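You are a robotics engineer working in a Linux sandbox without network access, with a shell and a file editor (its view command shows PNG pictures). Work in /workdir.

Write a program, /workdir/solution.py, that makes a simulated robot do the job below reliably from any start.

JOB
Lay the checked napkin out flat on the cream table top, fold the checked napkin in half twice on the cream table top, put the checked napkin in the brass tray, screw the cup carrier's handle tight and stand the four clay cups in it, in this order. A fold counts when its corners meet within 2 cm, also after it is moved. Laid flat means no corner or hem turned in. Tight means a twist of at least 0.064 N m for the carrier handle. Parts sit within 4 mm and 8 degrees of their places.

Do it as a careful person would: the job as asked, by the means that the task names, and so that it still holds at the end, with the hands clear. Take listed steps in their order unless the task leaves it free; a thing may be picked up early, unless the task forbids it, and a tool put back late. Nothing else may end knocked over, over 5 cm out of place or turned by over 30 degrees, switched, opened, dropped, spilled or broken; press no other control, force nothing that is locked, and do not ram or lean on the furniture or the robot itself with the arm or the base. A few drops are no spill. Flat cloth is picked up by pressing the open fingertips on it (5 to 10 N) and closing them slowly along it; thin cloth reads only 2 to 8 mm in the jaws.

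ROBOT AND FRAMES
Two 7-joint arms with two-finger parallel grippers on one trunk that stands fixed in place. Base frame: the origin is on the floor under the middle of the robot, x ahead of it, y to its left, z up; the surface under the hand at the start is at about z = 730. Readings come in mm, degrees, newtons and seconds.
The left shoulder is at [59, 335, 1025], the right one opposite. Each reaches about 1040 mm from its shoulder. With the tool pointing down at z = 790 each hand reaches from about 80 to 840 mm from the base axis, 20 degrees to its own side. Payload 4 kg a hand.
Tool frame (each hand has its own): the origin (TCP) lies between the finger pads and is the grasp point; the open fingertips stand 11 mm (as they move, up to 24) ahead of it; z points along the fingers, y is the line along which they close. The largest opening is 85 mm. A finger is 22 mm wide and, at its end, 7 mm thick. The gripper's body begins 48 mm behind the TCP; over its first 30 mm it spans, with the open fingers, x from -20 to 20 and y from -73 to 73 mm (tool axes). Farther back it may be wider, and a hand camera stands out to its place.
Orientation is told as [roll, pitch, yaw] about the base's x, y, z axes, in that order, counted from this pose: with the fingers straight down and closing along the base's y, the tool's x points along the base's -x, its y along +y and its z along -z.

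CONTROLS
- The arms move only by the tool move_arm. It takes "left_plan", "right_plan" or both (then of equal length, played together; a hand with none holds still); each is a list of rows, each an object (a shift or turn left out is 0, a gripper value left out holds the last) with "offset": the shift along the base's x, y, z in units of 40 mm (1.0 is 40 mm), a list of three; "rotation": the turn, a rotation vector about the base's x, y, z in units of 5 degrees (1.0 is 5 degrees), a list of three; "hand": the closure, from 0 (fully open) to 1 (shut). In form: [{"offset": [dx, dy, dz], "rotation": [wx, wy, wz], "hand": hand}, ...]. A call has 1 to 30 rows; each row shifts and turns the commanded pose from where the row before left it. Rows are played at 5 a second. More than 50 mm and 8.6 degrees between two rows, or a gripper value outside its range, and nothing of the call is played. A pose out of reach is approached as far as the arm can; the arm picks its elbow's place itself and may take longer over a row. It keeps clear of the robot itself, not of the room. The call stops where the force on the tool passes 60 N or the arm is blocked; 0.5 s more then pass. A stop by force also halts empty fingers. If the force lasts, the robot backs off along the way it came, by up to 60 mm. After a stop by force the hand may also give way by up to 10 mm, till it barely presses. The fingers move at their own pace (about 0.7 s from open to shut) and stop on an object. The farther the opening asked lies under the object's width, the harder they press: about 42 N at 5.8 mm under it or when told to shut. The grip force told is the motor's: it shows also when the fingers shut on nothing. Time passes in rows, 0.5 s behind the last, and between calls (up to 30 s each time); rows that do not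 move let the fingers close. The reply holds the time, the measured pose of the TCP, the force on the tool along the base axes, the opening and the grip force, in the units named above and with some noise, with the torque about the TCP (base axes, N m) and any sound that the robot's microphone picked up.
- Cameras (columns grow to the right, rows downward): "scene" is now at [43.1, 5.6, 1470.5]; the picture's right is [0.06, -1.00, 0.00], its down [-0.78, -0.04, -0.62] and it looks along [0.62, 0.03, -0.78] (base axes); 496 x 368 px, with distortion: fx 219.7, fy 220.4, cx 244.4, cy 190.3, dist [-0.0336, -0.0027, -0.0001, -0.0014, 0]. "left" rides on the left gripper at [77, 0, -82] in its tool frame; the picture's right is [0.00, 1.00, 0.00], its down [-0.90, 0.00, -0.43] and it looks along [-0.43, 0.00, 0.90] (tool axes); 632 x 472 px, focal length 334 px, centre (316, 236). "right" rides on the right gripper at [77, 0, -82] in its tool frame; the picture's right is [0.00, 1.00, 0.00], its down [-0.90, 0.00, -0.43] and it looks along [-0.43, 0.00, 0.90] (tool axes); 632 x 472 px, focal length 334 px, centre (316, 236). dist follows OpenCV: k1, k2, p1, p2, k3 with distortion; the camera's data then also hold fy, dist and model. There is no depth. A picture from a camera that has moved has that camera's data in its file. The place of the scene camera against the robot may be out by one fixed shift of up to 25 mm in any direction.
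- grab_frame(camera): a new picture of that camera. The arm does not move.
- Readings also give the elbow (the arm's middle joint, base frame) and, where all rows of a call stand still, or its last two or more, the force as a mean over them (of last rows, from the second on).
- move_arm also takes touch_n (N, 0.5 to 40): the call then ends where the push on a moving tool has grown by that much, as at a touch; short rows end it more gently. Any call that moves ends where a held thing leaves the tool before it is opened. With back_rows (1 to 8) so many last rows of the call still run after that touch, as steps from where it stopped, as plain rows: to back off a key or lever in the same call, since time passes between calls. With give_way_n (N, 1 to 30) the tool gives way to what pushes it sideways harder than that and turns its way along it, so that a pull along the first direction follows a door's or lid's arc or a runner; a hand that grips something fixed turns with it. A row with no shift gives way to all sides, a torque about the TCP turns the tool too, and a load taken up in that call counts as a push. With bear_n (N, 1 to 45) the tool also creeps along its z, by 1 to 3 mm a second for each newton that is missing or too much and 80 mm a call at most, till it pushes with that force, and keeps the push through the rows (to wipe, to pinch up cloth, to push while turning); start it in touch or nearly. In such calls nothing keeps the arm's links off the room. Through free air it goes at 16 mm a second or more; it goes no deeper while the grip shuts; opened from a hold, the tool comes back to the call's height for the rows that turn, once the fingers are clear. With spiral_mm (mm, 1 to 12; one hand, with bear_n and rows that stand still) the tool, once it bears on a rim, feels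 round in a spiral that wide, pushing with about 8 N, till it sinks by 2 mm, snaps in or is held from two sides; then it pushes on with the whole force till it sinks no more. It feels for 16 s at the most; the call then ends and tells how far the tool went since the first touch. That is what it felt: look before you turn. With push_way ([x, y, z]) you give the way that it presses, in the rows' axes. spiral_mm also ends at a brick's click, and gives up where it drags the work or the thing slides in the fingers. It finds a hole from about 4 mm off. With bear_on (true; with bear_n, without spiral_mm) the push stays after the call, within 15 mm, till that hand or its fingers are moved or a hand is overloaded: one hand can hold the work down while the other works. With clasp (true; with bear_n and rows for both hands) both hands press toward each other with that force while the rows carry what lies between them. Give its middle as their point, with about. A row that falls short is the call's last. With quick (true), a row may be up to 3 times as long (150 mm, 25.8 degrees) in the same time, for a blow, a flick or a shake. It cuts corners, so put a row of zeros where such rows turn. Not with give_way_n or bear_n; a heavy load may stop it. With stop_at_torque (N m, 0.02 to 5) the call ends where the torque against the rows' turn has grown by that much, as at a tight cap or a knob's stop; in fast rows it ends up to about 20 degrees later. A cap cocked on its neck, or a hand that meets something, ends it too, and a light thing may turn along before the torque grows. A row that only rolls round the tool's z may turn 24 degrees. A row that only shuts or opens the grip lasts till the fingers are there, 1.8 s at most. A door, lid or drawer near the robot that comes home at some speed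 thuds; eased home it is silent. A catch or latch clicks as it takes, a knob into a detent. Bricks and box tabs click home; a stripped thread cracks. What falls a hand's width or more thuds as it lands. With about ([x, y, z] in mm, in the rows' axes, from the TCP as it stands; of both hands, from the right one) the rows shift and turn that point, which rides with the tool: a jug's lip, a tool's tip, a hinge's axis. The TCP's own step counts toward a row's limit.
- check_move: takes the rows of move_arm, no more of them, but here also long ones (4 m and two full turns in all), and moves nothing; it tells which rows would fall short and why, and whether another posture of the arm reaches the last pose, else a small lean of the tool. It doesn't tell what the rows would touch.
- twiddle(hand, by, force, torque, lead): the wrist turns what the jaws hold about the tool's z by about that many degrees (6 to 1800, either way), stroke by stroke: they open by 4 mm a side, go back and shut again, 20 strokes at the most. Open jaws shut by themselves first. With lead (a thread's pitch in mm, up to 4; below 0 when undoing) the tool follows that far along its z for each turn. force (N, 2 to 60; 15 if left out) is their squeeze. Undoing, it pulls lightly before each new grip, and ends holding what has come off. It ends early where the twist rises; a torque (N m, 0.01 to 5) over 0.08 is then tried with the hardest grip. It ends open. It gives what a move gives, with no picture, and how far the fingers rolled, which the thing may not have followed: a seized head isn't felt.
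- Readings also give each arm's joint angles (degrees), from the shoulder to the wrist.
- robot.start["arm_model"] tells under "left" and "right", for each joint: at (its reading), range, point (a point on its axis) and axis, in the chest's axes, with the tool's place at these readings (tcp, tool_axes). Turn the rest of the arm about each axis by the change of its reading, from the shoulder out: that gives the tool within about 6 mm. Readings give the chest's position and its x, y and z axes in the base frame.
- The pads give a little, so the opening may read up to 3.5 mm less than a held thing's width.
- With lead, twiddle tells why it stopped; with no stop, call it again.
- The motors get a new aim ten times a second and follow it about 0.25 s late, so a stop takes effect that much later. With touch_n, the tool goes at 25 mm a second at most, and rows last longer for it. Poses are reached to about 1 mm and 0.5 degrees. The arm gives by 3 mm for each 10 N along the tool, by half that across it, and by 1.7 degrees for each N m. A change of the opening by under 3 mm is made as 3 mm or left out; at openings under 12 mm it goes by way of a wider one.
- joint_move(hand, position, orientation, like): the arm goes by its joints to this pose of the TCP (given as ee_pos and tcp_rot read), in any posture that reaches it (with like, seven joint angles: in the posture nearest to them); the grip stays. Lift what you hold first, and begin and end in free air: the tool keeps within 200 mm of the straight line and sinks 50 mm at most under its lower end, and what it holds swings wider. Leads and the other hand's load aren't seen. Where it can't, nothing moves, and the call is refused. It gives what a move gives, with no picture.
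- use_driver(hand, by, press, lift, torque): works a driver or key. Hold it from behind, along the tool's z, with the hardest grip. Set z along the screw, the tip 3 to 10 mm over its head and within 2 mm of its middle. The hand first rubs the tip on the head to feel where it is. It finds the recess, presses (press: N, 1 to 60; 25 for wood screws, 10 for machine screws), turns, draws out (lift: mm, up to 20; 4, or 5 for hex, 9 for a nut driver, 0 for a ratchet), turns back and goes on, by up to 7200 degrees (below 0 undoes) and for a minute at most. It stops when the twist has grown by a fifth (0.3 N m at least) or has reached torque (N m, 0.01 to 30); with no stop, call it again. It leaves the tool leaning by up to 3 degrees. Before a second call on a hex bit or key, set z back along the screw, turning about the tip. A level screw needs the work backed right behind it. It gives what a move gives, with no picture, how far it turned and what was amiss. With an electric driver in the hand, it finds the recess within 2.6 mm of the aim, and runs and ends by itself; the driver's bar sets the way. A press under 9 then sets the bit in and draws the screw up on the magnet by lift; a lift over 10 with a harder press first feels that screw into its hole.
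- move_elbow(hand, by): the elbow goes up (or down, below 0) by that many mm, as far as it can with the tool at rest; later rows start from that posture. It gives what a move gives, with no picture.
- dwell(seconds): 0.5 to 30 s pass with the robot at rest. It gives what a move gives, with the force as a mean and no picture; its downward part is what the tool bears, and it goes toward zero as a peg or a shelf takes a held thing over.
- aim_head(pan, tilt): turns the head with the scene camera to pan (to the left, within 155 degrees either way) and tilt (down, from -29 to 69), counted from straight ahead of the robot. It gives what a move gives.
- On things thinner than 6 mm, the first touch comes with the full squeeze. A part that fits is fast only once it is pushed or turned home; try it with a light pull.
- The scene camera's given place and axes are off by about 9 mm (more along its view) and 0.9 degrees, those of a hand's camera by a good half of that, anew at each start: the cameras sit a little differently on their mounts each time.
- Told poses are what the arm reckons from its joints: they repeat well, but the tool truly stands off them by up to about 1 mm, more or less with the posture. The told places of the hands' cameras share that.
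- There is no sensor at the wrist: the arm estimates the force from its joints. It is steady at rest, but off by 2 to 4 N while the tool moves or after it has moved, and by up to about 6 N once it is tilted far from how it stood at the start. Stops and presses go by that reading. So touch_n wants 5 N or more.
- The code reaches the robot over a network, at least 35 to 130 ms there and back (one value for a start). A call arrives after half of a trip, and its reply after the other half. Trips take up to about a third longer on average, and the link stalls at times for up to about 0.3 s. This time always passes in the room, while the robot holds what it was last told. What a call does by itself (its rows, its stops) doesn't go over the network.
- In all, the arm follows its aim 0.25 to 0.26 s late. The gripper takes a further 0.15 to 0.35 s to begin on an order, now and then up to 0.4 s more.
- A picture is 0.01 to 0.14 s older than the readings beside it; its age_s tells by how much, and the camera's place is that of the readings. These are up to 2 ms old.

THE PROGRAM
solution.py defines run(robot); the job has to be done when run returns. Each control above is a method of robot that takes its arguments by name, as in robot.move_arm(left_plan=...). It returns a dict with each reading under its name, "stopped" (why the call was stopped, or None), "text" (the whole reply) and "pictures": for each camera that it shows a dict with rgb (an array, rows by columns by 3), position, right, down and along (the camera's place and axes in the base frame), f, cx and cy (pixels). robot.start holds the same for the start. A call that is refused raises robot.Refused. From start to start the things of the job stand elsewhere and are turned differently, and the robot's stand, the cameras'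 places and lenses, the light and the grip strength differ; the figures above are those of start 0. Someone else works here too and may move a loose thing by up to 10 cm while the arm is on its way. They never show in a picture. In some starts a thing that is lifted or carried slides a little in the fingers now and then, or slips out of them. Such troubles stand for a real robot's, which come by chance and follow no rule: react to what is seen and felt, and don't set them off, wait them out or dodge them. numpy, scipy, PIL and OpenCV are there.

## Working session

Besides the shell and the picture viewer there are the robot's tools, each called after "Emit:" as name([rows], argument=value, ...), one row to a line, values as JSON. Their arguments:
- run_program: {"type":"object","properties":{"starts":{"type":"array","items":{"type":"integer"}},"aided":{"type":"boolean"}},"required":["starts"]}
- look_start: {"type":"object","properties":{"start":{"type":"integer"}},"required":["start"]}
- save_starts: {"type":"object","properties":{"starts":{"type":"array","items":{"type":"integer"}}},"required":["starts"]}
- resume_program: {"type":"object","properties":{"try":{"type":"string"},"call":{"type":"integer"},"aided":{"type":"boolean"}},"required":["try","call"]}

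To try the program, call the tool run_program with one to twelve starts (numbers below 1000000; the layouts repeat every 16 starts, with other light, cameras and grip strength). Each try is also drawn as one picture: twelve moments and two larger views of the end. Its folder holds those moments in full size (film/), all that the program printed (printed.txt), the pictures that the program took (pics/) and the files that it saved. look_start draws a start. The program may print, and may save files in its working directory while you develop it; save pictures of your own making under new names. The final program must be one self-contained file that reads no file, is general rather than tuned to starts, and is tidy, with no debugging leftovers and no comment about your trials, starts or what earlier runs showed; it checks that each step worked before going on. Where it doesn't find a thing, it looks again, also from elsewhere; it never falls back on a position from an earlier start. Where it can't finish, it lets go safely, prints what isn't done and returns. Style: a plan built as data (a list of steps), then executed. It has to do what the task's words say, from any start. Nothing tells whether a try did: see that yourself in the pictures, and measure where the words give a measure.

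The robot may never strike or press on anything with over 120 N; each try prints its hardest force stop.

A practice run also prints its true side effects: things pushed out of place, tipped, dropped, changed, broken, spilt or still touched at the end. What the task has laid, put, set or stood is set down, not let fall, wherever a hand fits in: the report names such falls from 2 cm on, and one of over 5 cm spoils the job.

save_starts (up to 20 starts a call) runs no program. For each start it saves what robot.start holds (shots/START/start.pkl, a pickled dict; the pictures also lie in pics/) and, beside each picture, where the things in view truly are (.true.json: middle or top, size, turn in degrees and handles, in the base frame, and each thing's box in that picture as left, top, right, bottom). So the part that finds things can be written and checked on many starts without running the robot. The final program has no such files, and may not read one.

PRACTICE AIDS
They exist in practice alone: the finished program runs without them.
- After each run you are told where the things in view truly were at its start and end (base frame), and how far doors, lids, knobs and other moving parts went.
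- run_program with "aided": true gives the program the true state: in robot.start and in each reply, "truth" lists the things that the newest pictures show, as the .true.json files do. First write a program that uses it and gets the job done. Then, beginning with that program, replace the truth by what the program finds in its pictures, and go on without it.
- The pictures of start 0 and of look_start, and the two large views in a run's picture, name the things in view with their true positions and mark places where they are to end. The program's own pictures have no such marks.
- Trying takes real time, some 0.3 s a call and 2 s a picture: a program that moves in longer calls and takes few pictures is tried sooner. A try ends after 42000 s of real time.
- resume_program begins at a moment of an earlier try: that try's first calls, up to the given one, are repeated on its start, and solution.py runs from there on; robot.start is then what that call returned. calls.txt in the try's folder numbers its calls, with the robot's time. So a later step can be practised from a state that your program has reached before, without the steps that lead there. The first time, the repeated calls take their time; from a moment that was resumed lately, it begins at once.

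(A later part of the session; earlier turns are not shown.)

```bash
cd /workdir; cat src/motion.py src/sight.py
```

```text
from dataclasses import dataclass, replace
from itertools import combinations, product

import numpy as np
from scipy.spatial.transform import Rotation

# --- Robot geometry (mm, degrees) ---
LEFT, RIGHT = "left", "right"
SHOULDER = {LEFT: np.array([60.0, 335.0, 1025.0]), RIGHT: np.array([60.0, -335.0, 1025.0])}
UPPER_ARM, FOREARM, WRIST_TO_TIP = 421.0, 314.4, 333.0
TCP_TO_TIP = 23.5                       # with the jaws nearly shut
CAMERA = np.array([77.0, 0.0, -105.5])  # from the fingertips, tool axes
TOOL_DOWN = np.diag([-1.0, 1.0, -1.0])
UP = np.array([0.0, 0.0, 1.0])
OPEN, SHUT = 85.0, 0.0
ROWS_PER_S, ROWS_PER_CALL = 5.0, 30


class Trouble(Exception):
    """A step did not work out."""


def unit(v):
    v = np.asarray(v, float)
    return v / max(np.linalg.norm(v), 1e-9)


def heading(degrees):
    """Level unit vector with that azimuth."""
    return np.array([np.cos(np.radians(degrees)), np.sin(np.radians(degrees)), 0.0])


def azimuth(v):
    return float(np.degrees(np.arctan2(v[1], v[0])))


def wrap(degrees, period=360.0):
    return (degrees + period / 2) % period - period / 2


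def at_height(p, z):
    return np.array([p[0], p[1], z], float)


def apart(p, q):
    """Level distance of two points."""
    return float(np.hypot(p[0] - q[0], p[1] - q[1]))


def closure(width):
    return float(np.interp(width, [0, 9.5, 16.8, 33.8, 42.3, 85.1], [1, 0.9, 0.8, 0.6, 0.5, 0]))


@dataclass(frozen=True)
class Pose:
    """A hand's place: the point between the shut fingertips, the yaw, and the lean
    (a level vector in degrees, toward where the fingers point). The jaws close across
    the yaw's heading; the hand camera sits on the side opposite to that heading."""
    tip: np.ndarray
    yaw: float
    lean: np.ndarray = (0.0, 0.0, 0.0)
    width: float = None

    def axes(self):
        tilt = Rotation.from_rotvec([self.lean[1], -self.lean[0], 0], degrees=True)
        return (tilt * Rotation.from_euler("z", self.yaw, degrees=True)).as_matrix() @ TOOL_DOWN

    def tcp(self):
        return np.asarray(self.tip, float) - TCP_TO_TIP * self.axes()[:, 2]

    def but(self, **changes):
        return replace(self, **changes)

    def shifted(self, by):
        return replace(self, tip=np.asarray(self.tip, float) + by)


def hand_blocks(width):
    """The hand as blocks, each given by its eight corners from the fingertips (tool axes)."""
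    half, end = width / 2, np.interp(width, [35, 60, OPEN], [0, -4, -12])
    finger = [((-11, 11), (half, half + 11), (end - 38, end)),
              ((-14, 14), (half, half + 24), (end - 62, end - 30)),
              ((-19, 19), (half / 2, 63 + width / 8), (-115, end - 60))]
    spans = finger + [(x, (-y[1], -y[0]), z) for x, y, z in finger]
    spans += [((-20, 20), (-30, 30), (-115, -71)), ((-39, 39), (-43, 43), (-200, -101)),
              ((-58, -33), (-17, 17), (-145, -101)), ((62, 100), (-14, 14), (-135, -97))]
    return np.array([list(product(*span)) for span in spans], float)


def hand_corners(pose, width):
    return hand_blocks(width) @ pose.axes().T + pose.tip


def hand_distance(pose, width, points):
    """How near the hand comes to the points."""
    blocks = hand_blocks(width)
    local = ((points - pose.tip) @ pose.axes())[:, None]
    return float(np.linalg.norm(np.clip(local, blocks.min(1), blocks.max(1)) - local, axis=2).min())


def arm_azimuth(side, pose):
    """Azimuth of the wrist from its shoulder."""
    return azimuth(pose.tip - WRIST_TO_TIP * pose.axes()[:, 2] - SHOULDER[side])


def wrist_margin(side, pose):
    """Degrees left before the last joint ends (the camera then faces its own shoulder)."""
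    return abs(wrap(pose.yaw - arm_azimuth(side, pose))) - 5


def posture(side, pose):
    """Rough joint angles for the pose with the elbow straight up; None if out of reach."""
    along = pose.axes()[:, 2]
    arm = pose.tip - WRIST_TO_TIP * along - SHOULDER[side]
    span = np.linalg.norm(arm)
    if not 260 < span < 714:
        return None
    bend = np.degrees(np.arccos((span ** 2 - UPPER_ARM ** 2 - FOREARM ** 2) / (2 * UPPER_ARM * FOREARM)))
    lift = np.degrees(np.arccos(arm[2] / span) - np.arcsin(FOREARM * np.sin(np.radians(bend)) / span))
    slope = np.radians(lift + bend)
    forearm = np.sin(slope) * heading(azimuth(arm)) + np.cos(slope) * UP
    cock = np.degrees(np.arccos(forearm @ along))
    if cock > 108:
        return None
    mirror = -1 if side == LEFT else 1
    roll = wrap(pose.yaw - azimuth(arm) - 180)
    return [float(q) for q in (mirror * azimuth(arm), lift, 0, bend, 0, cock, mirror * roll)]


def reachable(side, pose, toward=None):
    """The pose, leaning outward (or along `toward`) as much as the reach asks for."""
    outward = heading(azimuth(pose.tip - SHOULDER[side]))
    way = outward if toward is None else toward * np.sign(toward @ outward)
    for extra in np.arange(0, 46, 1.5):
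        leaning = pose.but(lean=np.asarray(pose.lean) + extra * way)
        if posture(side, leaning):
            return leaning
    raise Trouble(f"{np.round(pose.tip).tolist()} is out of the {side} hand's reach")


@dataclass
class Leg:
    """One straight stretch for one hand or both."""
    goals: dict
    speed: float = 240.0
    rows: int = 1


class Rig:
    """Moves the arms and keeps the newest readings."""

    def __init__(self, robot):
        self.robot = robot
        self.reading = robot.start

    def call(self, control, **arguments):
        reply = getattr(self.robot, control)(**arguments)
        if "left_ee_pos" in reply:
            self.reading = reply
        return reply

    def width(self, side):
        return self.reading[f"{side}_width"]

    def pose(self, side):
        """The measured pose, its yaw counted through the last joint's range."""
        turn = Rotation.from_euler("xyz", self.reading[f"{side}_tcp_rot"], degrees=True)
        along = turn.apply(-UP)
        lean = unit(at_height(along, 0)) * np.degrees(np.arccos(np.clip(-along[2], -1, 1)))
        upright = Rotation.from_rotvec([-lean[1], lean[0], 0], degrees=True) * turn
        pose = Pose(np.array(self.reading[f"{side}_ee_pos"]) + TCP_TO_TIP * along,
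                    azimuth(upright.apply([1, 0, 0])), lean)
        roll = self.reading[f"{side}_joint angles"][6] * (-1 if side == LEFT else 1)
        wound = arm_azimuth(side, pose) + 180 + roll
        return pose.but(yaw=wound + wrap(pose.yaw - wound))

    def rows(self, legs):
        """The rows of move_arm that lead through these legs."""
        now = {side: self.pose(side) for leg in legs for side in leg.goals}
        plans = {side: [] for side in now}
        widths = {side: self.width(side) for side in now}
        for leg in legs:
            goals, count = dict(now), leg.rows
            for side, goal in leg.goals.items():
                middle = arm_azimuth(side, goal) + 180
                goal = goals[side] = goal.but(yaw=middle + wrap(goal.yaw - middle))
                tilt = np.linalg.norm(np.subtract(goal.lean, now[side].lean))
                way = np.linalg.norm(goal.tip - now[side].tip) + TCP_TO_TIP * np.radians(tilt)
                turn = np.hypot(goal.yaw - now[side].yaw, tilt)
                count = max(count, way * ROWS_PER_S / leg.speed, turn / 8.4)
            count = int(np.ceil(count))
            for side, start in now.items():
                goal, last = goals[side], start
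                for share in np.arange(1, count + 1) / count:
                    here = Pose(start.tip + share * (goal.tip - start.tip),
                                start.yaw + share * (goal.yaw - start.yaw),
                                start.lean + share * np.subtract(goal.lean, start.lean))
                    turn = Rotation.from_matrix(here.axes() @ last.axes().T).as_rotvec(degrees=True)
                    row = {"offset": ((here.tcp() - last.tcp()) / 40).tolist(),
                           "rotation": (turn / 5).tolist()}
                    if goal.width is not None:
                        row["hand"] = closure(widths[side] + share * (goal.width - widths[side]))
                    plans[side].append(row)
                    last = here
                if goal.width is not None:
                    widths[side] = goal.width
                now[side] = last
        return plans

    def move(self, *legs, **options):
        """Plays the legs; returns why the arms were stopped, or None."""
        plans = self.rows(legs)
        for first in range(0, len(next(iter(plans.values()))), ROWS_PER_CALL):
            part = {f"{side}_plan": rows[first:first + ROWS_PER_CALL] for side, rows in plans.items()}
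            stopped = self.call("move_arm", **part, **options)["stopped"]
            if stopped:
                return stopped
        return None

    def reach(self, *legs):
        """Plays the legs, which have to go through to their end."""
        stopped = self.move(*legs)
        if stopped:
            raise Trouble(f"the arm was stopped: {stopped}")
        for side, goal in legs[-1].goals.items():
            if np.linalg.norm(self.pose(side).tip - goal.tip) > 12:
                raise Trouble(f"the {side} hand fell short of {np.round(goal.tip).tolist()}")

    def swing(self, side, pose):
        """Takes a free hand to the pose by its joints, ending with the elbow up."""
        turn = Rotation.from_matrix(pose.axes() @ TOOL_DOWN).as_euler("xyz", degrees=True)
        return self.call("joint_move", hand=side, position=pose.tcp().tolist(),
                         orientation=turn.tolist(), like=posture(side, pose))["stopped"]


def looking(side, target, height, yaw=180.0):
    """The pose with the camera that high over the target and the fingers out of the way."""
    for tilt in range(13, 45, 3):
        pose = Pose(np.zeros(3), yaw, -tilt * heading(yaw), OPEN)
        sight = pose.axes() @ [-np.sin(np.radians(13)), 0, np.cos(np.radians(13))]
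        pose = pose.but(tip=np.asarray(target) - height * sight - pose.axes() @ CAMERA)
        if posture(side, pose):
            return pose
    return reachable(side, pose)
import cv2
import numpy as np
from scipy.ndimage import gaussian_filter1d, minimum_filter1d
from scipy.optimize import least_squares
from scipy.spatial.transform import Rotation

from motion import *

# --- Cameras ---


class View:
    """A picture with its camera; `mount` corrects the told place (shift and turn, camera axes)."""

    def __init__(self, picture, mount=np.zeros(6)):
        self.picture = picture
        self.rgb = np.asarray(picture["rgb"], np.float32)
        told = np.array([picture["right"], picture["down"], picture["along"]], float).T
        told = Rotation.from_matrix(told).as_matrix()
        self.position = np.array(picture["position"], float) + told @ mount[:3]
        self.axes = told @ Rotation.from_rotvec(mount[3:], degrees=True).as_matrix()
        self.focal = np.array([picture["f"], picture.get("fy", picture["f"])])
        self.centre = np.array([picture["cx"], picture["cy"]]) - 0.5
        self.lens = picture.get("dist")

    def project(self, points):
        local = (np.asarray(points, float) - self.position) @ self.axes
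        flat = local[..., :2] / np.maximum(local[..., 2:], 1e-3)
        if self.lens is not None:
            spread = np.minimum((flat ** 2).sum(-1, keepdims=True), 4)
            flat = flat * (1 + self.lens[0] * spread + self.lens[1] * spread ** 2)
        return flat * self.focal + self.centre


def sample(image, pixels, outside=np.nan):
    """The image's values at the pixels (..., 2)."""
    grid = np.asarray(pixels, np.float32).reshape(-1, pixels.shape[-2], 2)
    values = cv2.remap(image, grid, None, cv2.INTER_LINEAR, borderValue=(outside,) * 4)
    return values.reshape(pixels.shape[:-1] + image.shape[2:])


def edge_steps(image, pixels, normals, reach):
    """How far along each normal the image rises most steeply, and how steeply."""
    steps = np.arange(-reach - 1, reach + 1.1, 0.5)
    profile = sample(image, pixels[:, None] + steps[:, None] * normals[:, None])
    rise = np.nan_to_num(profile[:, 4:] - profile[:, :-4])
    best = np.clip(rise.argmax(1), 1, rise.shape[1] - 2)
    before, peak, after = (rise[np.arange(len(best)), best + k] for k in (-1, 0, 1))
    fine = np.clip((after - before) / np.maximum(4 * peak - 2 * before - 2 * after, 1e-6), -1, 1)
    return steps[2:-2][best] + 0.5 * fine, peak


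def fit_edges(image, outline, guess, spread, contrast, reaches=(6, 3, 2)):
    """Fits parameters so that the outline lies on the image's edges. outline(parameters) gives
    the pixels and their normals toward the higher side; spread is how far each parameter may
    stray. Returns the parameters and the share of the outline that lies on an edge."""
    fitted = np.array(guess, float)
    for reach in reaches:
        pixels, normals = outline(fitted)
        steps, rises = edge_steps(image, pixels, normals, reach)
        weights = np.clip(rises / contrast, 0, 1) ** 2
        found = pixels + steps[:, None] * normals

        def misses(parameters):
            return ((outline(parameters)[0] - found) * normals).sum(1)

        fitted = least_squares(lambda p: np.r_[weights * misses(p), (p - guess) / spread * 0.3],
                               fitted, loss="cauchy", f_scale=reach / 4, x_scale=spread, max_nfev=12).x
    return fitted, float(np.mean((np.abs(misses(fitted)) < 1.2) & (weights > 0.5)))


def edge_pixels(view, points, along, higher):
    """Pixels of edge points, and their normals toward the side that `higher` points to."""
    pixels = view.project(points)
    tangents = view.project(points + along) - pixels
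    normals = tangents[:, ::-1] * [1, -1] / np.linalg.norm(tangents, axis=1, keepdims=True)
    sides = np.sign(((view.project(points + higher) - pixels) * normals).sum(1, keepdims=True))
    return pixels, normals * sides


def open_finger_edges():
    """Points on the edges of the fully opened fingers (tool axes), with the edges' directions
    and the directions toward their brighter sides."""
    edges = [((10.9, 43.8, -22), (10.9, 43.8, 5), (0, 1, 0), 12),
             ((10.9, 49.1, -22), (10.9, 49.1, 2), (0, -1, 0), 12),
             ((10.9, 44.8, -25.8), (10.9, 48.1, -25.8), (0, 0, 1), 6),
             ((-10.85, 42.5, -16), (-10.85, 42.5, 6), (-1, 0, 0), 12),
             ((6, 42.5, 11.45), (-6, 42.5, 11.45), (0, 0, 1), 8),
             ((8, 42.5, -25.7), (-8, 42.5, -25.7), (0, 0, 1), 8)]
    rows = [np.array([point, unit(np.subtract(end, start)), brighter]) * [1, finger, 1]
            for finger in (1, -1) for start, end, brighter, count in edges
            for point in np.linspace(start, end, count)]
    return np.array(rows).transpose(1, 0, 2)


def brightness(view):
    return np.log(cv2.GaussianBlur(view.rgb.mean(2), (0, 0), 0.8) + 8)


def find_mount(picture, pose):
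    """How a hand camera truly sits, from where it sees its open fingers; None if unsure."""
    points, along, brighter = open_finger_edges() @ pose.axes().T
    points += pose.tcp()
    view = View(picture)
    image = brightness(view)
    normals = 3 * edge_pixels(view, points, along, brighter)[1]
    shifts = np.mgrid[-14:15, -14:15, -24:25:2].reshape(3, -1).T
    pixels = view.project(points - (shifts @ view.axes.T)[:, None])
    rises = np.nan_to_num(sample(image, pixels + normals) - sample(image, pixels - normals))
    guess = np.r_[shifts[np.clip(rises, -0.25, 0.25).sum(1).argmax()], 0, 0, 0]
    mount, share = fit_edges(image, lambda m: edge_pixels(View(picture, m), points, along, brighter),
                             guess, np.array([3, 3, 6, 0.4, 0.4, 0.4]), 0.15, (5, 3, 2))
    return mount if share > 0.75 else None
```

```bash
cd /workdir; cat src/find.py
```

```text
from sight import *

# --- The things of the job (mm) ---
TABLE_Z, TABLE_HALF = 730.0, np.array([320.0, 480.0])
NAPKIN_SIDE = 334.0
STRIPE_PERIOD, STRIPE_OFF_MIDDLE = 29.8, 4.25   # the middle stripe misses the napkin's middle
TRAY_SIDE, TRAY_RIM, TRAY_FLOOR = 245.0, 22.0, 4.0
CARRIER_HALF, CARRIER_TOP, HOLE_OUT, HOLE_RADIUS = 80.0, 32.0, 60.7, 23.4
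CUP_RADIUS, CUP_FOOT_RADIUS, CUP_HEIGHT, CUP_SEAT = 28.5, 19.0, 64.0, 9.0
HANDLE_HEIGHT, HANDLE_RADIUS, KNOB_MIDDLE, STEM_RADIUS, FOOT_HEIGHT = 127.0, 13.5, 112.0, 3.3, 13.5


class Look(View):
    """A hand camera's view with its colours told apart, relative to the table's own colour."""

    def __init__(self, picture, mount, pose, width, table_tint=None):
        super().__init__(picture, mount)
        hand = np.zeros(self.rgb.shape[:2], np.uint8)
        for block in hand_corners(pose, width)[:7]:
            cv2.fillConvexPoly(hand, cv2.convexHull(self.project(block).astype(np.int32)), 1)
        self.seen = np.float32(cv2.dilate(hand, disc(3)) == 0)
        logs = np.log(cv2.GaussianBlur(self.rgb, (0, 0), 0.7) + 4)
        self.green = np.ascontiguousarray(logs[..., 1])
        tint = logs[..., :2] - logs[..., 1:]
        if table_tint is None:
            pale = (np.abs(tint).max(2) < 0.5) & (self.green > np.percentile(self.green, 60)) & (self.seen > 0)
            table_tint = np.median(tint[:len(pale) // 2][pale[:len(pale) // 2]], axis=0)
        self.table_tint = table_tint
        reddish, yellowish = (tint - table_tint).transpose(2, 0, 1)
        self.tinted = np.float32(np.abs(reddish) + np.abs(yellowish))
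        lit = logs[..., 0] > np.percentile(logs[..., 0][self.tinted <= max(self.tinted.min(), 0.15)], 70) - 1.0
        self.red = np.float32(reddish - yellowish) * lit * self.seen
        self.brass = np.float32(yellowish - reddish > 0.3) * self.seen
        self.brown = np.float32((reddish > 0.2) & (self.red < 0.7)) * self.seen * (1 - self.brass)


def disc(radius):
    return cv2.getStructuringElement(cv2.MORPH_ELLIPSE, (2 * radius + 1,) * 2)


def circle(count):
    return np.array([heading(angle) for angle in np.arange(count) * 360 / count])


class Ground:
    """A level plane round a point, as a map of 1 mm squares: columns along x, rows along y."""

    def __init__(self, centre, reach, z):
        self.origin = np.round(centre[:2]) - reach
        x, y = np.meshgrid(*(np.arange(2 * r) for r in np.broadcast_to(reach, 2)))
        self.points = np.dstack([x + self.origin[0], y + self.origin[1], np.full(x.shape, z)])

    def draw(self, look, image):
        return sample(image, look.project(self.points), 0)

    def place(self, column_row):
        return at_height(np.asarray(column_row) + self.origin, TABLE_Z)

    def within(self, table, margin=0.0):
        return (np.abs(self.points[..., :2] - table[:2]) < TABLE_HALF + margin).all(2)


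def largest_outline(mask):
    outlines = cv2.findContours(np.uint8(mask), cv2.RETR_EXTERNAL, cv2.CHAIN_APPROX_NONE)[0]
    return max(outlines, key=cv2.contourArea)[:, 0] if outlines else None


def edge_score(look, image, points, higher, contrast):
    """How well outlines (..., points, 3) lie on edges, from -1 to 1; hidden points count 0."""
    rise = sample(image, look.project(points + higher)) - sample(image, look.project(points - higher))
    return (np.clip(np.nan_to_num(rise) / contrast, -1, 1) * sample(look.seen, look.project(points), 0)).mean(-1)


def fit_place(look, image, outline, guess, contrast):
    """Fits a thing's place; outline(place) gives its edge points and the way to their brighter side."""
    def pixels(place):
        points, higher, along = outline(place)
        return edge_pixels(look, points, along, higher)

    image = np.where(look.seen > 0, image, np.float32("nan"))
    return fit_edges(image, pixels, guess, np.full(len(guess), 5.0), contrast, (4, 2))


def find_table(look):
    """The table's middle, from its near right corner."""
    ground = Ground(look.position, 420, TABLE_Z)
    tinted, light, seen, brass = (ground.draw(look, image) for image in (look.tinted, look.green, look.seen, look.brass))
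    cream = (tinted < 0.25) & (light > np.percentile(look.green, 80) - 0.7)
    shares = []
    for axis, length in ((1, 320), (0, 160)):
        def inside(image, mm=4):
            return np.roll(image, -mm, axis)

        step = np.maximum((inside(tinted, -4) - inside(tinted)) / 0.12, (inside(light) - inside(light, -4)) / 0.4)
        edge = np.clip(step, 0, 1) * inside(cream) * inside(cream, 9) * inside(seen * (1 - brass), -4)
        shares.append(cv2.blur(np.float32(edge), (5, length) if axis else (length, 5),
                               anchor=(2, 0) if axis else (0, 2), borderType=cv2.BORDER_CONSTANT))
    score = shares[0] * shares[1]
    row, column = np.unravel_index(score.argmax(), score.shape)
    return ground.place(np.array([column, row]) + TABLE_HALF) if score.max() > 0.3 else None


def find_tray(look, table):
    """The tray's middle and yaw."""
    ground = Ground(table, TABLE_HALF.astype(int) + 25, TABLE_Z + TRAY_RIM)
    brass = np.uint8(ground.draw(look, look.brass) > 0.5)
    outline = largest_outline(cv2.morphologyEx(cv2.morphologyEx(brass, cv2.MORPH_CLOSE, disc(3)),
                                               cv2.MORPH_OPEN, disc(2)))
    if outline is None:
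        return None
    middle, sides, yaw = cv2.minAreaRect(outline)
    if np.abs(np.array(sides) - TRAY_SIDE).max() > 9:
        return None
    return ground.place(middle), wrap(yaw, 90)


def carrier_outline(place):
    """Edges of the carrier's top plate; the plate is lighter than its holes, the table lighter still."""
    rim = circle(20)
    out = circle(4)
    side = np.cross(UP, out)
    steps = np.linspace(-60, 60, 10)[:, None, None]
    points = np.vstack([(HOLE_OUT * circle(8)[1::2, None] + HOLE_RADIUS * rim).reshape(-1, 3),
                        (CARRIER_HALF * out + steps * side).reshape(-1, 3)])
    higher = np.vstack([np.tile(rim, (4, 1)), np.tile(out, (len(steps), 1))])
    turn = Rotation.from_euler("z", place[2], degrees=True)
    higher = turn.apply(higher)
    return turn.apply(points) + at_height(place, TABLE_Z + CARRIER_TOP), higher, np.cross(UP, higher)


def find_carrier(look, table):
    """The carrier's middle and yaw."""
    ground = Ground(table, TABLE_HALF.astype(int) + 25, TABLE_Z + CARRIER_TOP)
    brown = ground.draw(look, look.brown) * (ground.points[..., 0] < table[0] + 110)
    filled = cv2.blur(np.float32(brown), (130, 130))
    if filled.max() < 0.7:
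        return None
    spots = ground.points[::3, ::3][filled[::3, ::3] > filled.max() - 0.1] * [1, 1, 0]
    best = (-1, None)
    for yaw in range(-45, 45, 3):
        points, higher, _ = carrier_outline([0, 0, yaw])
        scores = edge_score(look, look.green, spots[:, None] + points, 4 * higher, 0.4)
        best = max(best, (scores.max(), [*spots[scores.argmax(), :2], yaw]))
    place, share = fit_place(look, look.green, carrier_outline, best[1], 0.12)
    return (at_height(place, TABLE_Z), place[2]) if share > 0.3 else None


def cup_outline(look, feet):
    """Edges of upright cups with their feet at these points (..., 3)."""
    feet = np.asarray(feet, float)[..., None, :]
    away = (feet - look.position) * [1, 1, 0]
    away = away / np.maximum(np.linalg.norm(away, axis=-1, keepdims=True), 1e-6)
    rim = circle(32)
    ways = rim[:, :1] * away + rim[:, 1:2] * np.cross(UP, away)
    radii = np.where(rim[:, :1] > -0.1, CUP_RADIUS - 0.4, CUP_RADIUS - 3)
    return feet + CUP_HEIGHT * UP + radii * ways, ways, np.cross(UP, ways)


def find_cups(look, table, lift=0.0):
    """The feet of the upright cups that stand that high over the table, the clearest first."""
    ground = Ground(table, TABLE_HALF.astype(int), TABLE_Z + lift + CUP_HEIGHT)
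    brown = ground.draw(look, look.brown) * (ground.points[..., 0] < table[0] + 125)
    spots = ground.points[::2, ::2][cv2.blur(np.float32(brown), (37, 37))[::2, ::2] > 0.85] - CUP_HEIGHT * UP
    if not len(spots):
        return []
    points, higher, _ = cup_outline(look, spots)
    scores = edge_score(look, look.green, points, 2.2 * higher, 0.35)
    cups = []
    while scores.max() > 0.6:
        spot = spots[scores.argmax()]
        scores[np.linalg.norm(spots - spot, axis=1) < 50] = -1
        place, share = fit_place(look, look.green, lambda p: cup_outline(look, at_height(p, spot[2])), spot[:2], 0.15)
        if share > 0.6:
            cups.append(at_height(place, spot[2]))
    return cups


def handle_outline(look, foot):
    """Edges of the upright handle's brass foot and stem, and of its knob."""
    away = unit(at_height(foot - look.position, 0))
    across = np.cross(UP, away)
    arc = circle(24)
    arc = arc[(arc[:, 0] > -0.3) & (np.abs(arc[:, 1]) > 0.4)]
    ways = arc[:, :1] * away + arc[:, 1:2] * across
    radii = np.r_[np.full(5, STEM_RADIUS), np.full(4, HANDLE_RADIUS - 0.5)][:, None]
    heights = np.r_[np.linspace(25, 60, 5), np.linspace(105, 118, 4)][:, None]
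    points = [12.3 * ways + FOOT_HEIGHT * UP] + [sign * radii * across + heights * UP for sign in (1, -1)]
    higher = [ways] + [np.tile(sign * across, (len(radii), 1)) for sign in (1, -1)]
    along = [np.cross(UP, ways), np.tile(UP, (2 * len(radii), 1))]
    return foot + np.vstack(points), np.vstack(higher), np.vstack(along)


def find_handle(look, table):
    """The foot of the handle that stands loose on the table."""
    ground = Ground(table, TABLE_HALF.astype(int), TABLE_Z + FOOT_HEIGHT / 2)
    brass = np.float32(ground.draw(look, look.brass))
    scores = cv2.blur(brass, (15, 15)) - 2 * cv2.blur(brass, (61, 61))
    spots = ground.points[scores > 0.25] * [1, 1, 0] + TABLE_Z * UP
    if not len(spots):
        return None
    foot = spots[:, None] + 9 * circle(12) + FOOT_HEIGHT / 2 * UP
    knob = spots[:, None] + 9 * circle(12) + KNOB_MIDDLE * UP
    stem = spots[:, None] + np.linspace(20, 90, 12)[:, None] * UP
    scores = (sample(look.brass, look.project(foot), 0) + sample(look.brown, look.project(knob), 0)
              + sample(np.maximum(look.brass, look.brown), look.project(stem), 0)).mean(1)
    if scores.max() < 2.2:
        return None
    guess = spots[scores > scores.max() - 0.1].mean(0)[:2]
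    place, share = fit_place(look, -look.tinted, lambda p: handle_outline(look, at_height(p, TABLE_Z)), guess, 0.15)
    return at_height(place, TABLE_Z) if share > 0.4 else None


@dataclass
class Corner:
    tip: np.ndarray
    inward: np.ndarray
    angle: float
    square: float       # 1 where the weave runs along the edges of a right angle, -1 across them


class Napkin:
    """The napkin's outline as seen from above."""

    def __init__(self, ground, red, outline):
        self.mask = cv2.fillPoly(np.zeros(red.shape, np.uint8), [outline], 1)
        self.ground = ground
        self.spread = cv2.contourArea(outline) / NAPKIN_SIDE ** 2
        self.middle = ground.place(np.argwhere(self.mask).mean(0)[::-1])
        self.outline = self.even_steps(outline + ground.origin)
        slope = cv2.Sobel(red, cv2.CV_32F, 1, 0) + 1j * cv2.Sobel(red, cv2.CV_32F, 0, 1)
        self.weave = slope ** 4 / (np.abs(slope) ** 2 + 1e-6) * cv2.erode(self.mask, disc(4))

    @staticmethod
    def even_steps(outline):
        """The outline in steps of 1 mm, anticlockwise."""
        if cv2.contourArea(np.float32(outline), oriented=True) < 0:
            outline = outline[::-1]
        loop = gaussian_filter1d(outline.astype(float), 1.5, axis=0, mode="wrap")
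        loop = np.vstack([loop, loop[:1]])
        way = np.r_[0, np.cumsum(np.linalg.norm(np.diff(loop, axis=0), axis=1))]
        steps = np.arange(int(way[-1]))
        return np.c_[np.interp(steps, way, loop[:, 0]), np.interp(steps, way, loop[:, 1]), np.full(len(steps), TABLE_Z)]

    def corners(self):
        """Where the outline sticks out."""
        def along(mm):
            return np.roll(self.outline, -mm, axis=0)

        ahead, back = along(22) - self.outline, along(-22) - self.outline
        angles = np.degrees(np.arctan2(np.cross(ahead, back)[:, 2], (ahead * back).sum(1))) % 360
        corners = []
        for i in np.flatnonzero((angles == minimum_filter1d(angles, 37, mode="wrap")) & (angles < 140)):
            ahead, back = (unit(along(26 * way)[i] - along(5 * way)[i]) for way in (1, -1))
            inward = unit(ahead + back)
            near = np.linalg.norm(self.ground.points - self.outline[i] - 24 * inward, axis=2) < 26
            weave = self.weave[near].sum() / (np.abs(self.weave[near]).sum() + 1e-6)
            square = -np.real(weave * np.exp(-4j * np.radians(azimuth(inward))))
            corners.append(Corner(self.outline[i] - inward, inward, np.degrees(np.arccos(ahead @ back)), square))
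        return corners

    def quadrangle(self):
        """The four points where straight lines through the outline's sides meet, anticlockwise."""
        box = self.box()
        lines = []
        for start, end in zip(box, np.roll(box, -1, axis=0)):
            along = unit(end - start)
            share = (self.outline - start) @ along / apart(start, end)
            depth = (self.outline - start) @ np.cross(UP, along)
            side = self.outline[(np.abs(share - 0.5) < 0.42) & (depth < 50)]
            if len(side) < 20:
                return box
            x, y, *point = cv2.fitLine(np.float32(side[:, :2]), cv2.DIST_HUBER, 0, 0.01, 0.01).ravel()
            lines.append([-y, x, np.dot([-y, x], point)])
        pairs = np.stack([np.roll(lines, 1, axis=0), lines], axis=1)
        return np.array([at_height(np.linalg.solve(pair[:, :2], pair[:, 2]), TABLE_Z) for pair in pairs])

    def box(self):
        """The smallest rectangle round the outline, anticlockwise from the near right corner."""
        middle, sides, yaw = cv2.minAreaRect(np.float32(self.outline[:, :2]))
        if abs(wrap(yaw, 180)) > 45:
            sides = sides[::-1]
        return rectangle(at_height(middle, TABLE_Z), wrap(yaw, 90), *sides)

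    def blunt(self):
        """How far the outline stays away from each corner of its quadrangle."""
        return np.linalg.norm(self.quadrangle()[:, None] - self.outline, axis=2).min(1)


def rectangle(middle, yaw, length, width):
    """Its corners, anticlockwise from the near right one."""
    signs = np.array([[-1, -1], [1, -1], [1, 1], [-1, 1]])
    return middle + signs @ [length / 2 * heading(yaw), width / 2 * heading(yaw + 90)]


def side_lengths(corners):
    return np.linalg.norm(corners - np.roll(corners, -1, axis=0), axis=1)


def to_stripe(look, point, way):
    """How far it is from the point, along the way, to the middle of the nearest white stripe."""
    steps = np.arange(-30, 30) + 0.5
    band = point + 2 * UP + steps[:, None] * way + steps[18:42, None, None] * np.cross(UP, way)
    pixels = look.project(band)
    seen = sample(look.seen, pixels, 0)
    profile = sample(look.red, pixels, 0).sum(0) / (seen.sum(0) + 1e-3)
    wave = (profile.mean() - profile) @ np.exp(2j * np.pi * steps / STRIPE_PERIOD)
    return float(np.angle(wave) * STRIPE_PERIOD / (2 * np.pi))


def cloth_middle(look, corners, inset):
    """Where the cloth is halved between its near and far edge, that far inside its left edge
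    (or its right one, below 0). Counting by the stripes leaves wrinkles out of account."""
    near_right, far_right, far_left, near_left = corners
    margins = 0.0
    for share in (0.55, 0.7, 0.85):
        near, far = near_right + share * (near_left - near_right), far_right + share * (far_left - far_right)
        way = unit(far - near)
        margins += to_stripe(look, far - 48 * way, -way) - to_stripe(look, near + 48 * way, way)
    near, far = (near_left, far_left) if inset > 0 else (near_right, far_right)
    way, beyond = unit(far - near), np.sign(margins) * STRIPE_OFF_MIDDLE
    middle = (near + far) / 2 - inset * np.cross(UP, way)
    return middle + (to_stripe(look, middle - beyond * way, way)) * way


def has_moved(colour, before, now, place):
    """Whether, near the place, one look shows that colour where the other shows the bare table."""
    ground = Ground(place, 130, place[2])
    there = [ground.draw(look, getattr(look, colour)) > 0.7 for look in (before, now)]
    bare = [cv2.erode(np.uint8(ground.draw(look, look.seen * (look.tinted < 0.2)) > 0.5), disc(11)) for look in (before, now)]
    return (there[0] * bare[1]).sum() + (there[1] * bare[0]).sum() > 250


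def find_napkin(look, table, z=TABLE_Z + 1):
    """The napkin, if all of it is in the picture."""
    ground = Ground(table, TABLE_HALF.astype(int) + 30, z)
    red = ground.draw(look, look.red)
    checks = cv2.morphologyEx(np.uint8((red > 0.6) & ground.within(table, 5)), cv2.MORPH_OPEN, disc(1))
    stripes = np.uint8((red > 0.13) & (ground.draw(look, look.tinted) < 0.5)) & cv2.dilate(checks, disc(11))
    stripes = cv2.morphologyEx(stripes, cv2.MORPH_OPEN, disc(2))
    outline = largest_outline(cv2.morphologyEx(checks | stripes, cv2.MORPH_CLOSE, disc(8)))
    if outline is None or cv2.contourArea(outline) < 0.05 * NAPKIN_SIDE ** 2:
        return None
    napkin = Napkin(ground, red, outline)
    napkin.whole = not (cv2.dilate(napkin.mask, disc(4)) & (ground.draw(look, look.seen) < 0.5)).any()
    return napkin


def pair_score(first, second):
    """How much two corners of the outline look like the two ends of one hem."""
    length, way = apart(first.tip, second.tip), unit(second.tip - first.tip)
    score = 3 * min(length / NAPKIN_SIDE, 1) - max(length - NAPKIN_SIDE - 12, 0) / 15
    slants = [wrap(azimuth(first.inward) - azimuth(way)), wrap(azimuth(-way) - azimuth(second.inward))]
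    side = np.sign(sum(slants))
    for corner, slant in zip((first, second), slants):
        score += 0.5 * corner.square - max(corner.angle - 95, 0) / 30 - max(75 - corner.angle, 0) / 100
        score -= min(abs(side * slant - corner.angle / 2) / 30, 1.5)
    return score
```

```bash
cd /workdir; cat src/cell.py
```

```text
from find import *

# --- The table and what stands on it ---
CLEAR_Z = 915.0                             # fingertips this high pass over everything
BACK_ZONE = np.array([95.0, -10.0])         # a leaflet leans back behind this point (from the table's middle)
BACK_SLOPE = 54.0
GLANCES = np.array([[0, 0, 0], [-60, 50, 30], [40, -70, 50], [-40, -110, 20], [30, 120, 40]], float)


def column(foot, radius, height):
    """Points on an upright cylinder."""
    return (foot + radius * circle(24) + np.linspace(0, height, 9)[:, None, None] * UP).reshape(-1, 3)


def rim(middle, yaw, side, height):
    """Points on the upper edges of a square thing."""
    corners = rectangle(at_height(middle, TABLE_Z + height), yaw, side, side)
    return np.linspace(corners, np.roll(corners, 1, axis=0), 25).reshape(-1, 3)


class Cell:
    """What is known of the table, and the ways to find out more and to move over it."""

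    def __init__(self, rig):
        self.rig = rig
        self.mounts, self.tints = {}, {}
        self.table = self.tray = self.tray_home = self.carrier = self.handle = self.napkin = None
        self.cups = []
        self.last_look = None

    def at(self, x, y, height=0.0):
        """A point counted from the table's middle."""
        return self.table + [x, y, height]

    def look(self, side):
        picture = self.rig.call("grab_frame", camera=side)["pictures"][side]
        self.last_look = Look(picture, self.mounts[side], self.rig.pose(side), self.rig.width(side), self.tints.get(side))
        self.tints[side] = self.last_look.table_tint
        return self.last_look

    def search(self, what, finder, side, target, height, others=None):
        """Looks down on the target, then from elsewhere, till the finder finds its thing."""
        for glance in GLANCES:
            self.travel({side: looking(side, at_height(target + glance, target[2]), height + glance[2]), **(others or {})})
            found = finder(self.look(side))
            if found is not None:
                return found
        raise Trouble(f"{what} cannot be found")

    def resting(self, side):
        """Where a hand waits, out of the other's way and view."""
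        return reachable(side, Pose(self.at(-170, 260 if side == LEFT else -300, 290), 180, width=OPEN))

    def travel(self, goals, over=CLEAR_Z):
        """Takes the hands to their goals, crossing the table no lower than `over`."""
        def raised(pose, side):
            return pose if pose.tip[2] >= over else reachable(side, pose.but(tip=at_height(pose.tip, over)))

        legs = [Leg({side: raised(self.rig.pose(side), side) for side in goals}, rows=0),
                Leg({side: raised(goal, side) for side, goal in goals.items()}), Leg(goals, rows=0)]
        self.rig.reach(*legs)

    def clearance(self, pose, width, but=None):
        """How near the hand comes to the wall and to the things that stand about, but for the one at `but`."""
        corners = hand_corners(pose, width).reshape(-1, 3) - self.table
        behind = np.maximum(BACK_ZONE[1] - corners[:, 1], (corners[:, 2] * np.cos(np.radians(BACK_SLOPE))
                            - (corners[:, 0] - BACK_ZONE[0]) * np.sin(np.radians(BACK_SLOPE))))
        things = [(cup, column(cup, CUP_RADIUS, CUP_HEIGHT)) for cup in self.cups]
        things += [(self.handle, column(self.handle, HANDLE_RADIUS, HANDLE_HEIGHT)),
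                   (None, rim(*self.carrier, 2 * CARRIER_HALF, CARRIER_TOP)), (None, rim(*self.tray, TRAY_SIDE, TRAY_RIM))]
        points = np.vstack([points for place, points in things if but is None or place is None or apart(place, but) > 20])
        return min(hand_distance(pose, width, points), behind.min(), TABLE_HALF[1] - corners[:, 1].max())

    def note_standing(self, look):
        """Takes over what the look shows of the carrier, its handle and the cups; True if all are known."""
        self.carrier = find_carrier(look, self.table) or self.carrier
        handle = find_handle(look, self.table)
        self.handle = self.handle if handle is None else handle
        cups = find_cups(look, self.table)
        self.cups = (cups + [old for old in self.cups if all(apart(old, cup) > 45 for cup in cups)])[:4]
        return True if self.carrier and self.handle is not None and len(self.cups) == 4 else None


def calibrate(cell):
    """Finds how the hand cameras sit on their mounts."""
    rig = cell.rig
    for side in (LEFT, RIGHT):
        mount = find_mount(rig.robot.start["pictures"][side], rig.pose(side))
        cell.mounts[side] = np.zeros(6) if mount is None else mount


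def survey(cell):
    """Finds the table and the things that stand on it."""
    right, left = np.array([470.0, -280.0, TABLE_Z]), np.array([560.0, 300.0, TABLE_Z])
    for side, target in ((LEFT, left), (RIGHT, right)):
        if cell.rig.swing(side, looking(side, target, 470)):
            raise Trouble(f"the {side} arm was stopped on its way to look")
    cell.table = cell.search("the table", find_table, RIGHT, right, 470)
    cell.search("the carrier with its handle and cups", cell.note_standing, LEFT, cell.at(-60, 270), 500,
                {RIGHT: looking(RIGHT, cell.at(-70, -250), 470)})


def slide_tray(cell, near, goal):
    """Takes the tray, which is near that point, by its near rim and slides it to the goal (middle and yaw)."""
    def grip(place, height, width=None):
        middle, yaw = place
        return {RIGHT: reachable(RIGHT, Pose(at_height(middle - (TRAY_SIDE / 2 - 1.5) * heading(yaw), TABLE_Z + height),
                                             yaw + 90, width=width), heading(yaw))}

    rig = cell.rig
    cell.tray = cell.search("the tray", lambda look: find_tray(look, cell.table), RIGHT, near, 470)
    before, (place, yaw) = cell.last_look, goal(cell.tray)
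    if apart(cell.tray[0], place) < 12 and abs(cell.tray[1] - yaw) < 4:
        return
    cell.travel(grip(cell.tray, 70, 36))
    if has_moved("brass", before, cell.look(RIGHT), grip(cell.tray, TRAY_RIM)[RIGHT].tip):
        raise Trouble("the tray has been moved")
    rig.reach(Leg(grip(cell.tray, 10), speed=150), Leg(grip(cell.tray, 10, SHUT)))
    if not 1 < rig.width(RIGHT) < 8:
        raise Trouble("the tray's rim is not in the jaws")
    rig.reach(Leg(grip((place, yaw), 10), speed=160), Leg(grip((place, yaw), 10)), Leg(grip((place, yaw), 10, 30)),
              Leg(grip((place, yaw), 70)))
    cell.tray = (place, yaw)


def park_tray(cell):
    """Makes room for the napkin."""
    def back_corner(tray):
        cell.tray_home = cell.tray_home or tray
        return cell.at(184, -345), 0.0

    slide_tray(cell, cell.at(-70, -250), back_corner)


def return_tray(cell):
    slide_tray(cell, cell.tray[0], lambda tray: cell.tray_home)
```

```bash
cd /workdir; cat src/cloth.py
```

```text
from cell import *

# --- The napkin ---
CORNER_DEPTH, CORNER_OPENING, HEM_SPAN, WIDEST_SPAN = 17.0, 30.0, 295.0, 335.0
PINCH_FORCE, SMOOTH_FORCE, LEAST_CLOTH = 7.0, 4.0, 0.5
FOLD_ALLOWANCES = (2.0, 3.0)    # the trailing half comes out longer, so it is taken shorter
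AWAY, TOWARD = 1, -1
# Ways to lay a hem: where it ends (x from the table's middle), and the path as (mm before the end, height, speed).
HEM_LAYS = {AWAY: (35, [(380, 350, 240), (380, 170, 200), (120, 60, 200), (0, 5, 140)]),
            TOWARD: (-277, [(430, 350, 240), (430, 325, 100), (260, 250, 200), (60, 60, 200), (0, 4, 120)])}


@dataclass(frozen=True)
class Hold:
    """Two hands on one cloth: how far apart they are, and their yaws counted from the line right to left."""
    span: float
    yaws: tuple

    def poses(self, middle, line=90.0, width=None):
        return {side: reachable(side, Pose(middle + sign * self.span / 2 * heading(line), line + yaw, width=width))
                for side, sign, yaw in zip((LEFT, RIGHT), (1, -1), self.yaws)}

    def path(self, end, lead, points, line=90.0):
        return [Leg(self.poses(end - back * lead + height * UP, line), speed) for back, height, speed in points]


def lane(cell):
    """The y of the napkin's middle at which it keeps clear of what stands on the left."""
    limits = [cell.table[1] - 115, cell.handle[1] - 255, cell.carrier[0][1] - 310] + [cup[1] - 230 for cup in cell.cups]
    return max(min(limits), cell.table[1] - 220)


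def see_napkin(cell, near=None, height=490):
    """Finds the napkin, at first looking from that high over the point or over the napkin's lane."""
    def whole(look):
        napkin = find_napkin(look, cell.table, near[2] + 2)
        return napkin if napkin and napkin.whole else None

    near = at_height([cell.table[0] - 100, lane(cell)], TABLE_Z) if near is None else near
    cell.napkin = cell.search("the napkin", whole, RIGHT, near, height, {LEFT: cell.resting(LEFT)})
    return cell.napkin


def pinch(cell, poses, height=3.0, way=None):
    """Pinches the napkin with these hands, if it still lies where it was seen last. With a way,
    each hand first checks by its own camera where the stripes across that way are."""
    def over(mm):
        return {side: pose.but(tip=at_height(pose.tip, TABLE_Z + mm)) for side, pose in poses.items()}

    rig, before = cell.rig, cell.last_look
    cell.travel({side: reachable(side, pose) for side, pose in over(60).items()})
    for side, inward in ((RIGHT, 1),) if way is None else ((RIGHT, 1), (LEFT, -1)):
        look, pose = cell.look(side), over(1)[side]
        if has_moved("red", before, look, pose.tip):
            raise Trouble("the napkin has been moved")
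        if way is not None:
            spot = pose.tip + 8 * inward * np.cross(UP, way)
            shift = wrap(to_stripe(look, spot, way) - to_stripe(before, spot, way), STRIPE_PERIOD)
            poses = {**poses, side: pose.shifted(np.clip(shift, -4, 4) * way)}
            print("   shift", side, round(shift, 1))
    rig.reach(Leg(over(height), speed=140))
    rig.call("move_arm", bear_n=PINCH_FORCE, **{f"{side}_plan": [{}, {}, {"hand": 1.0}, {}] for side in poses})
    if not holds(rig):
        raise Trouble("the napkin is not in both hands")


def holds(rig):
    return min(rig.width(LEFT), rig.width(RIGHT)) > LEAST_CLOTH


def corner_grips(cell, side, corner, turn):
    """The best pose to pinch the corner if the hand is to turn by that much afterwards, and its worth."""
    best = (-np.inf, None)
    for flip, slant, lean in product((0, 180), (0, 25, -25), (0, 12, -12, 24, -24)):
        yaw = azimuth(corner.inward) + flip + slant
        try:
            pose = reachable(side, Pose(corner.tip + CORNER_DEPTH * corner.inward, yaw, lean * heading(yaw), CORNER_OPENING),
                             heading(yaw))
        except Trouble:
            continue
        roll = (yaw - arm_azimuth(side, pose)) % 360
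        turned = roll + turn
        room = min(cell.clearance(pose, CORNER_OPENING), 12)
        worth = (room - 12) / 6 - abs(slant) / 100 - abs(lean) / 100 - abs(turned - 180) / 600
        if room > 2 and min(roll, 360 - roll) > 15 and 30 < turned < 330 and worth > best[0]:
            best = (worth, pose)
    return best


def choose_corners(cell, napkin, last_lead, missed):
    """The poses to pinch the two corners that look most like the ends of a hem, and the way to lay that hem."""
    choices = []
    for pair in combinations(napkin.corners(), 2):
        left, right = sorted(pair, key=lambda corner: -corner.tip[1])
        outward = (left.tip + right.tip) / 2 - napkin.middle
        lead = AWAY if outward @ np.cross(left.tip - right.tip, UP) > 0 else TOWARD
        worth = pair_score(left, right) + (0.7 * (lead != last_lead) if napkin.spread < 0.85 else 0.5 * (lead == AWAY))
        worth -= 0.6 * sum(apart(corner.tip, spot) < 30 for corner in pair for spot in missed)
        if apart(left.tip, right.tip) > 170:
            choices.append((worth, left, right, lead))
    best = (-np.inf, None, None)
    for worth, left, right, lead in sorted(choices, key=lambda choice: -choice[0]):
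        if worth > best[0]:
            turn = 90 - azimuth(left.tip - right.tip)
            grips = {side: corner_grips(cell, side, corner, turn) for side, corner in ((LEFT, left), (RIGHT, right))}
            worth += sum(grip[0] for grip in grips.values())
            if worth > best[0]:
                best = (worth, {side: grip[1] for side, grip in grips.items()}, lead)
    if best[1] is None:
        raise Trouble("no two corners of the napkin can be taken")
    return best[1:]


def lay_hem(cell, poses, lead):
    """Lifts the pinched corners, draws the cloth taut between them and lays it down behind them."""
    rig = cell.rig
    between = poses[LEFT].tip - poses[RIGHT].tip
    hold = Hold(np.linalg.norm(between) - 15, tuple(poses[side].yaw - azimuth(between) for side in (LEFT, RIGHT)))
    x, points = HEM_LAYS[lead]
    end = at_height([cell.table[0] + x, lane(cell)], TABLE_Z)
    lifted = at_height([cell.table[0] - 170, lane(cell)], TABLE_Z + 340)
    middle = poses[RIGHT].tip + between / 2
    rig.reach(Leg(hold.poses(middle + [-20, -25, 150], azimuth(between)), speed=200), Leg(hold.poses(lifted)))
    if hold.span < HEM_SPAN - 15:
        rig.move(Leg(replace(hold, span=WIDEST_SPAN).poses(lifted), speed=25), touch_n=5)
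        hold = replace(hold, span=apart(rig.pose(LEFT).tip, rig.pose(RIGHT).tip) - 8)
    if abs(hold.span - HEM_SPAN) < 15:
        hold = replace(hold, span=HEM_SPAN)
    if not holds(rig):
        raise Trouble("the napkin has slipped out of a hand")
    rig.reach(*hold.path(end, lead * heading(0), points))
    rig.call("move_arm", bear_n=SMOOTH_FORCE, **{
        f"{side}_plan": [{}, {}, {"offset": [0, sign * 7 / 40, 0], "hand": closure(CORNER_OPENING)}, {}, {}]
        for side, sign in ((LEFT, 1), (RIGHT, -1))})
    rig.reach(Leg({side: rig.pose(side).shifted(50 * UP) for side in (LEFT, RIGHT)}))


def is_flat(napkin):
    return (napkin.spread > 0.935 and side_lengths(napkin.quadrangle()).min() > NAPKIN_SIDE - 17
            and napkin.blunt().max() < 9)


def put_down(cell):
    """Lets go of whatever part of the napkin is still held, low over the table."""
    rig = cell.rig
    for side in (LEFT, RIGHT):
        if LEAST_CLOTH < rig.width(side) < 12 and rig.pose(side).tip[2] > TABLE_Z + 30:
            other = RIGHT if side == LEFT else LEFT
            spot = at_height([cell.table[0], lane(cell) + (100 if side == LEFT else -60)], TABLE_Z + 10)
            rig.move(Leg({other: rig.pose(other).but(width=30)}))
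            rig.move(Leg({other: cell.resting(other), side: reachable(side, Pose(spot + [-250, 0, 250], 180))}),
                     Leg({side: reachable(side, Pose(spot, 180))}, speed=180))
    rig.move(Leg({side: rig.pose(side).but(width=32) for side in (LEFT, RIGHT)}, rows=4))


def lay_flat(cell, lays=8):
    """Lays one hem after the other till the napkin is flat."""
    lead, missed = TOWARD, []
    napkin = see_napkin(cell)
    for _ in range(lays):
        if is_flat(napkin):
            return
        poses, way = choose_corners(cell, napkin, lead, missed)
        try:
            pinch(cell, poses)
            lay_hem(cell, poses, way)
            lead, missed = way, []
        except Trouble as trouble:
            print(f"Taking the napkin again: {trouble}.")
            missed += [pose.tip for side, pose in poses.items() if cell.rig.width(side) <= LEAST_CLOTH]
            put_down(cell)
        napkin = see_napkin(cell)
    if not is_flat(napkin):
        raise Trouble("the napkin does not lie flat")


def drape(cell, hold, end, lead, line, hang, drag, nudge):
    """Lifts the pinched line of the cloth till both sides hang, and lays it at the end with them trailing."""
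    rig = cell.rig
    left, right = rig.pose(LEFT).tip, rig.pose(RIGHT).tip
    rig.reach(Leg(hold.poses(at_height((left + right) / 2, TABLE_Z + 160), azimuth(left - right)), speed=200))
    if not holds(rig):
        raise Trouble("the napkin has slipped out of a hand")
    points = [(hang + drag, hang + 30, 240), (hang + drag, hang, 100), (0.75 * hang, 0.72 * hang, 200), (45, 30, 200), (0, 7, 110)]
    rig.reach(*hold.path(end, lead, points, line), Leg(hold.poses(end + 7 * UP, line, 22), rows=2),
              Leg(hold.poses(end + 7 * UP, line), rows=2), *hold.path(end, lead, [(-nudge, 8, 50), (-nudge - 3, 60, 240)], line))


def pinch_across(cell, left, right, yaws, opening, height=3.0):
    """Pinches the napkin at two points, with the jaws closing across the line between them."""
    hold, line = Hold(apart(left, right), yaws), azimuth(left - right)
    pinch(cell, hold.poses((left + right) / 2, line, opening), height, heading(line - 90))
    return hold


def check_fold(napkin, length, width):
    sides = side_lengths(napkin.box())[:2]
    if np.abs(sides - [length, width]).max() > 20:
        raise Trouble(f"the folded napkin measures {sides[0]:.0f} by {sides[1]:.0f} mm")


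def fold_first(cell):
    """Lifts the middle line, turns it to point ahead and lays the doubled napkin toward the left."""
    left, right = (cloth_middle(cell.last_look, cell.napkin.quadrangle(), inset) for inset in (17, -17))
    across = unit(left - right)
    ahead = FOLD_ALLOWANCES[0] * np.cross(across, UP)
    hold = pinch_across(cell, left + 8 * across + ahead, right - 8 * across + ahead, (180, 180), 32)
    end = at_height([cell.table[0] - 123, lane(cell) + 105], TABLE_Z)
    drape(cell, hold, end, heading(90), 0, 165, 70, 18)
    check_fold(see_napkin(cell, end - [0, 83, 0]), NAPKIN_SIDE, NAPKIN_SIDE / 2)


def fold_second(cell):
    """Lifts the strip's middle and lays it down away from the robot."""
    corners = cell.napkin.quadrangle()
    along = unit(corners[2] - corners[3])
    across = np.cross(UP, along)
    left = cloth_middle(cell.last_look, corners, 17) + 5 * across - FOLD_ALLOWANCES[1] * along
    width = (corners[2:] - corners[:2]).mean(0) @ across
    hold = pinch_across(cell, left, left - (width - 24) * across, (180, 0), 38)
    end = at_height([cell.table[0] - 60, lane(cell) + 70], TABLE_Z)
    drape(cell, hold, end, heading(0), 90, 165, 70, 18)
    check_fold(see_napkin(cell, end - [83, 0, 0], 340), NAPKIN_SIDE / 2, NAPKIN_SIDE / 2)


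def fetch_tray(cell):
    """Draws the tray up to where both hands reach over it."""
    slide_tray(cell, cell.tray[0], lambda tray: (at_height([630, lane(cell) - 165], TABLE_Z), 0.0))


def put_in_tray(cell):
    """Carries the folded napkin by its crease."""
    _, right, left, _ = see_napkin(cell, cell.napkin.middle, 340).quadrangle()
    across = unit(left - right)
    inside = 21 * np.cross(UP, across)
    hold = pinch_across(cell, left - 12 * across + inside, right + 12 * across + inside, (180, 0), 36, 6)
    middle, yaw = cell.tray
    drape(cell, hold, middle + 62 * heading(yaw) + TRAY_FLOOR * UP, heading(yaw), yaw + 90, 155, 90, 10)
    check_fold(see_napkin(cell, middle + TRAY_FLOOR * UP, 340), NAPKIN_SIDE / 2, NAPKIN_SIDE / 2)
```

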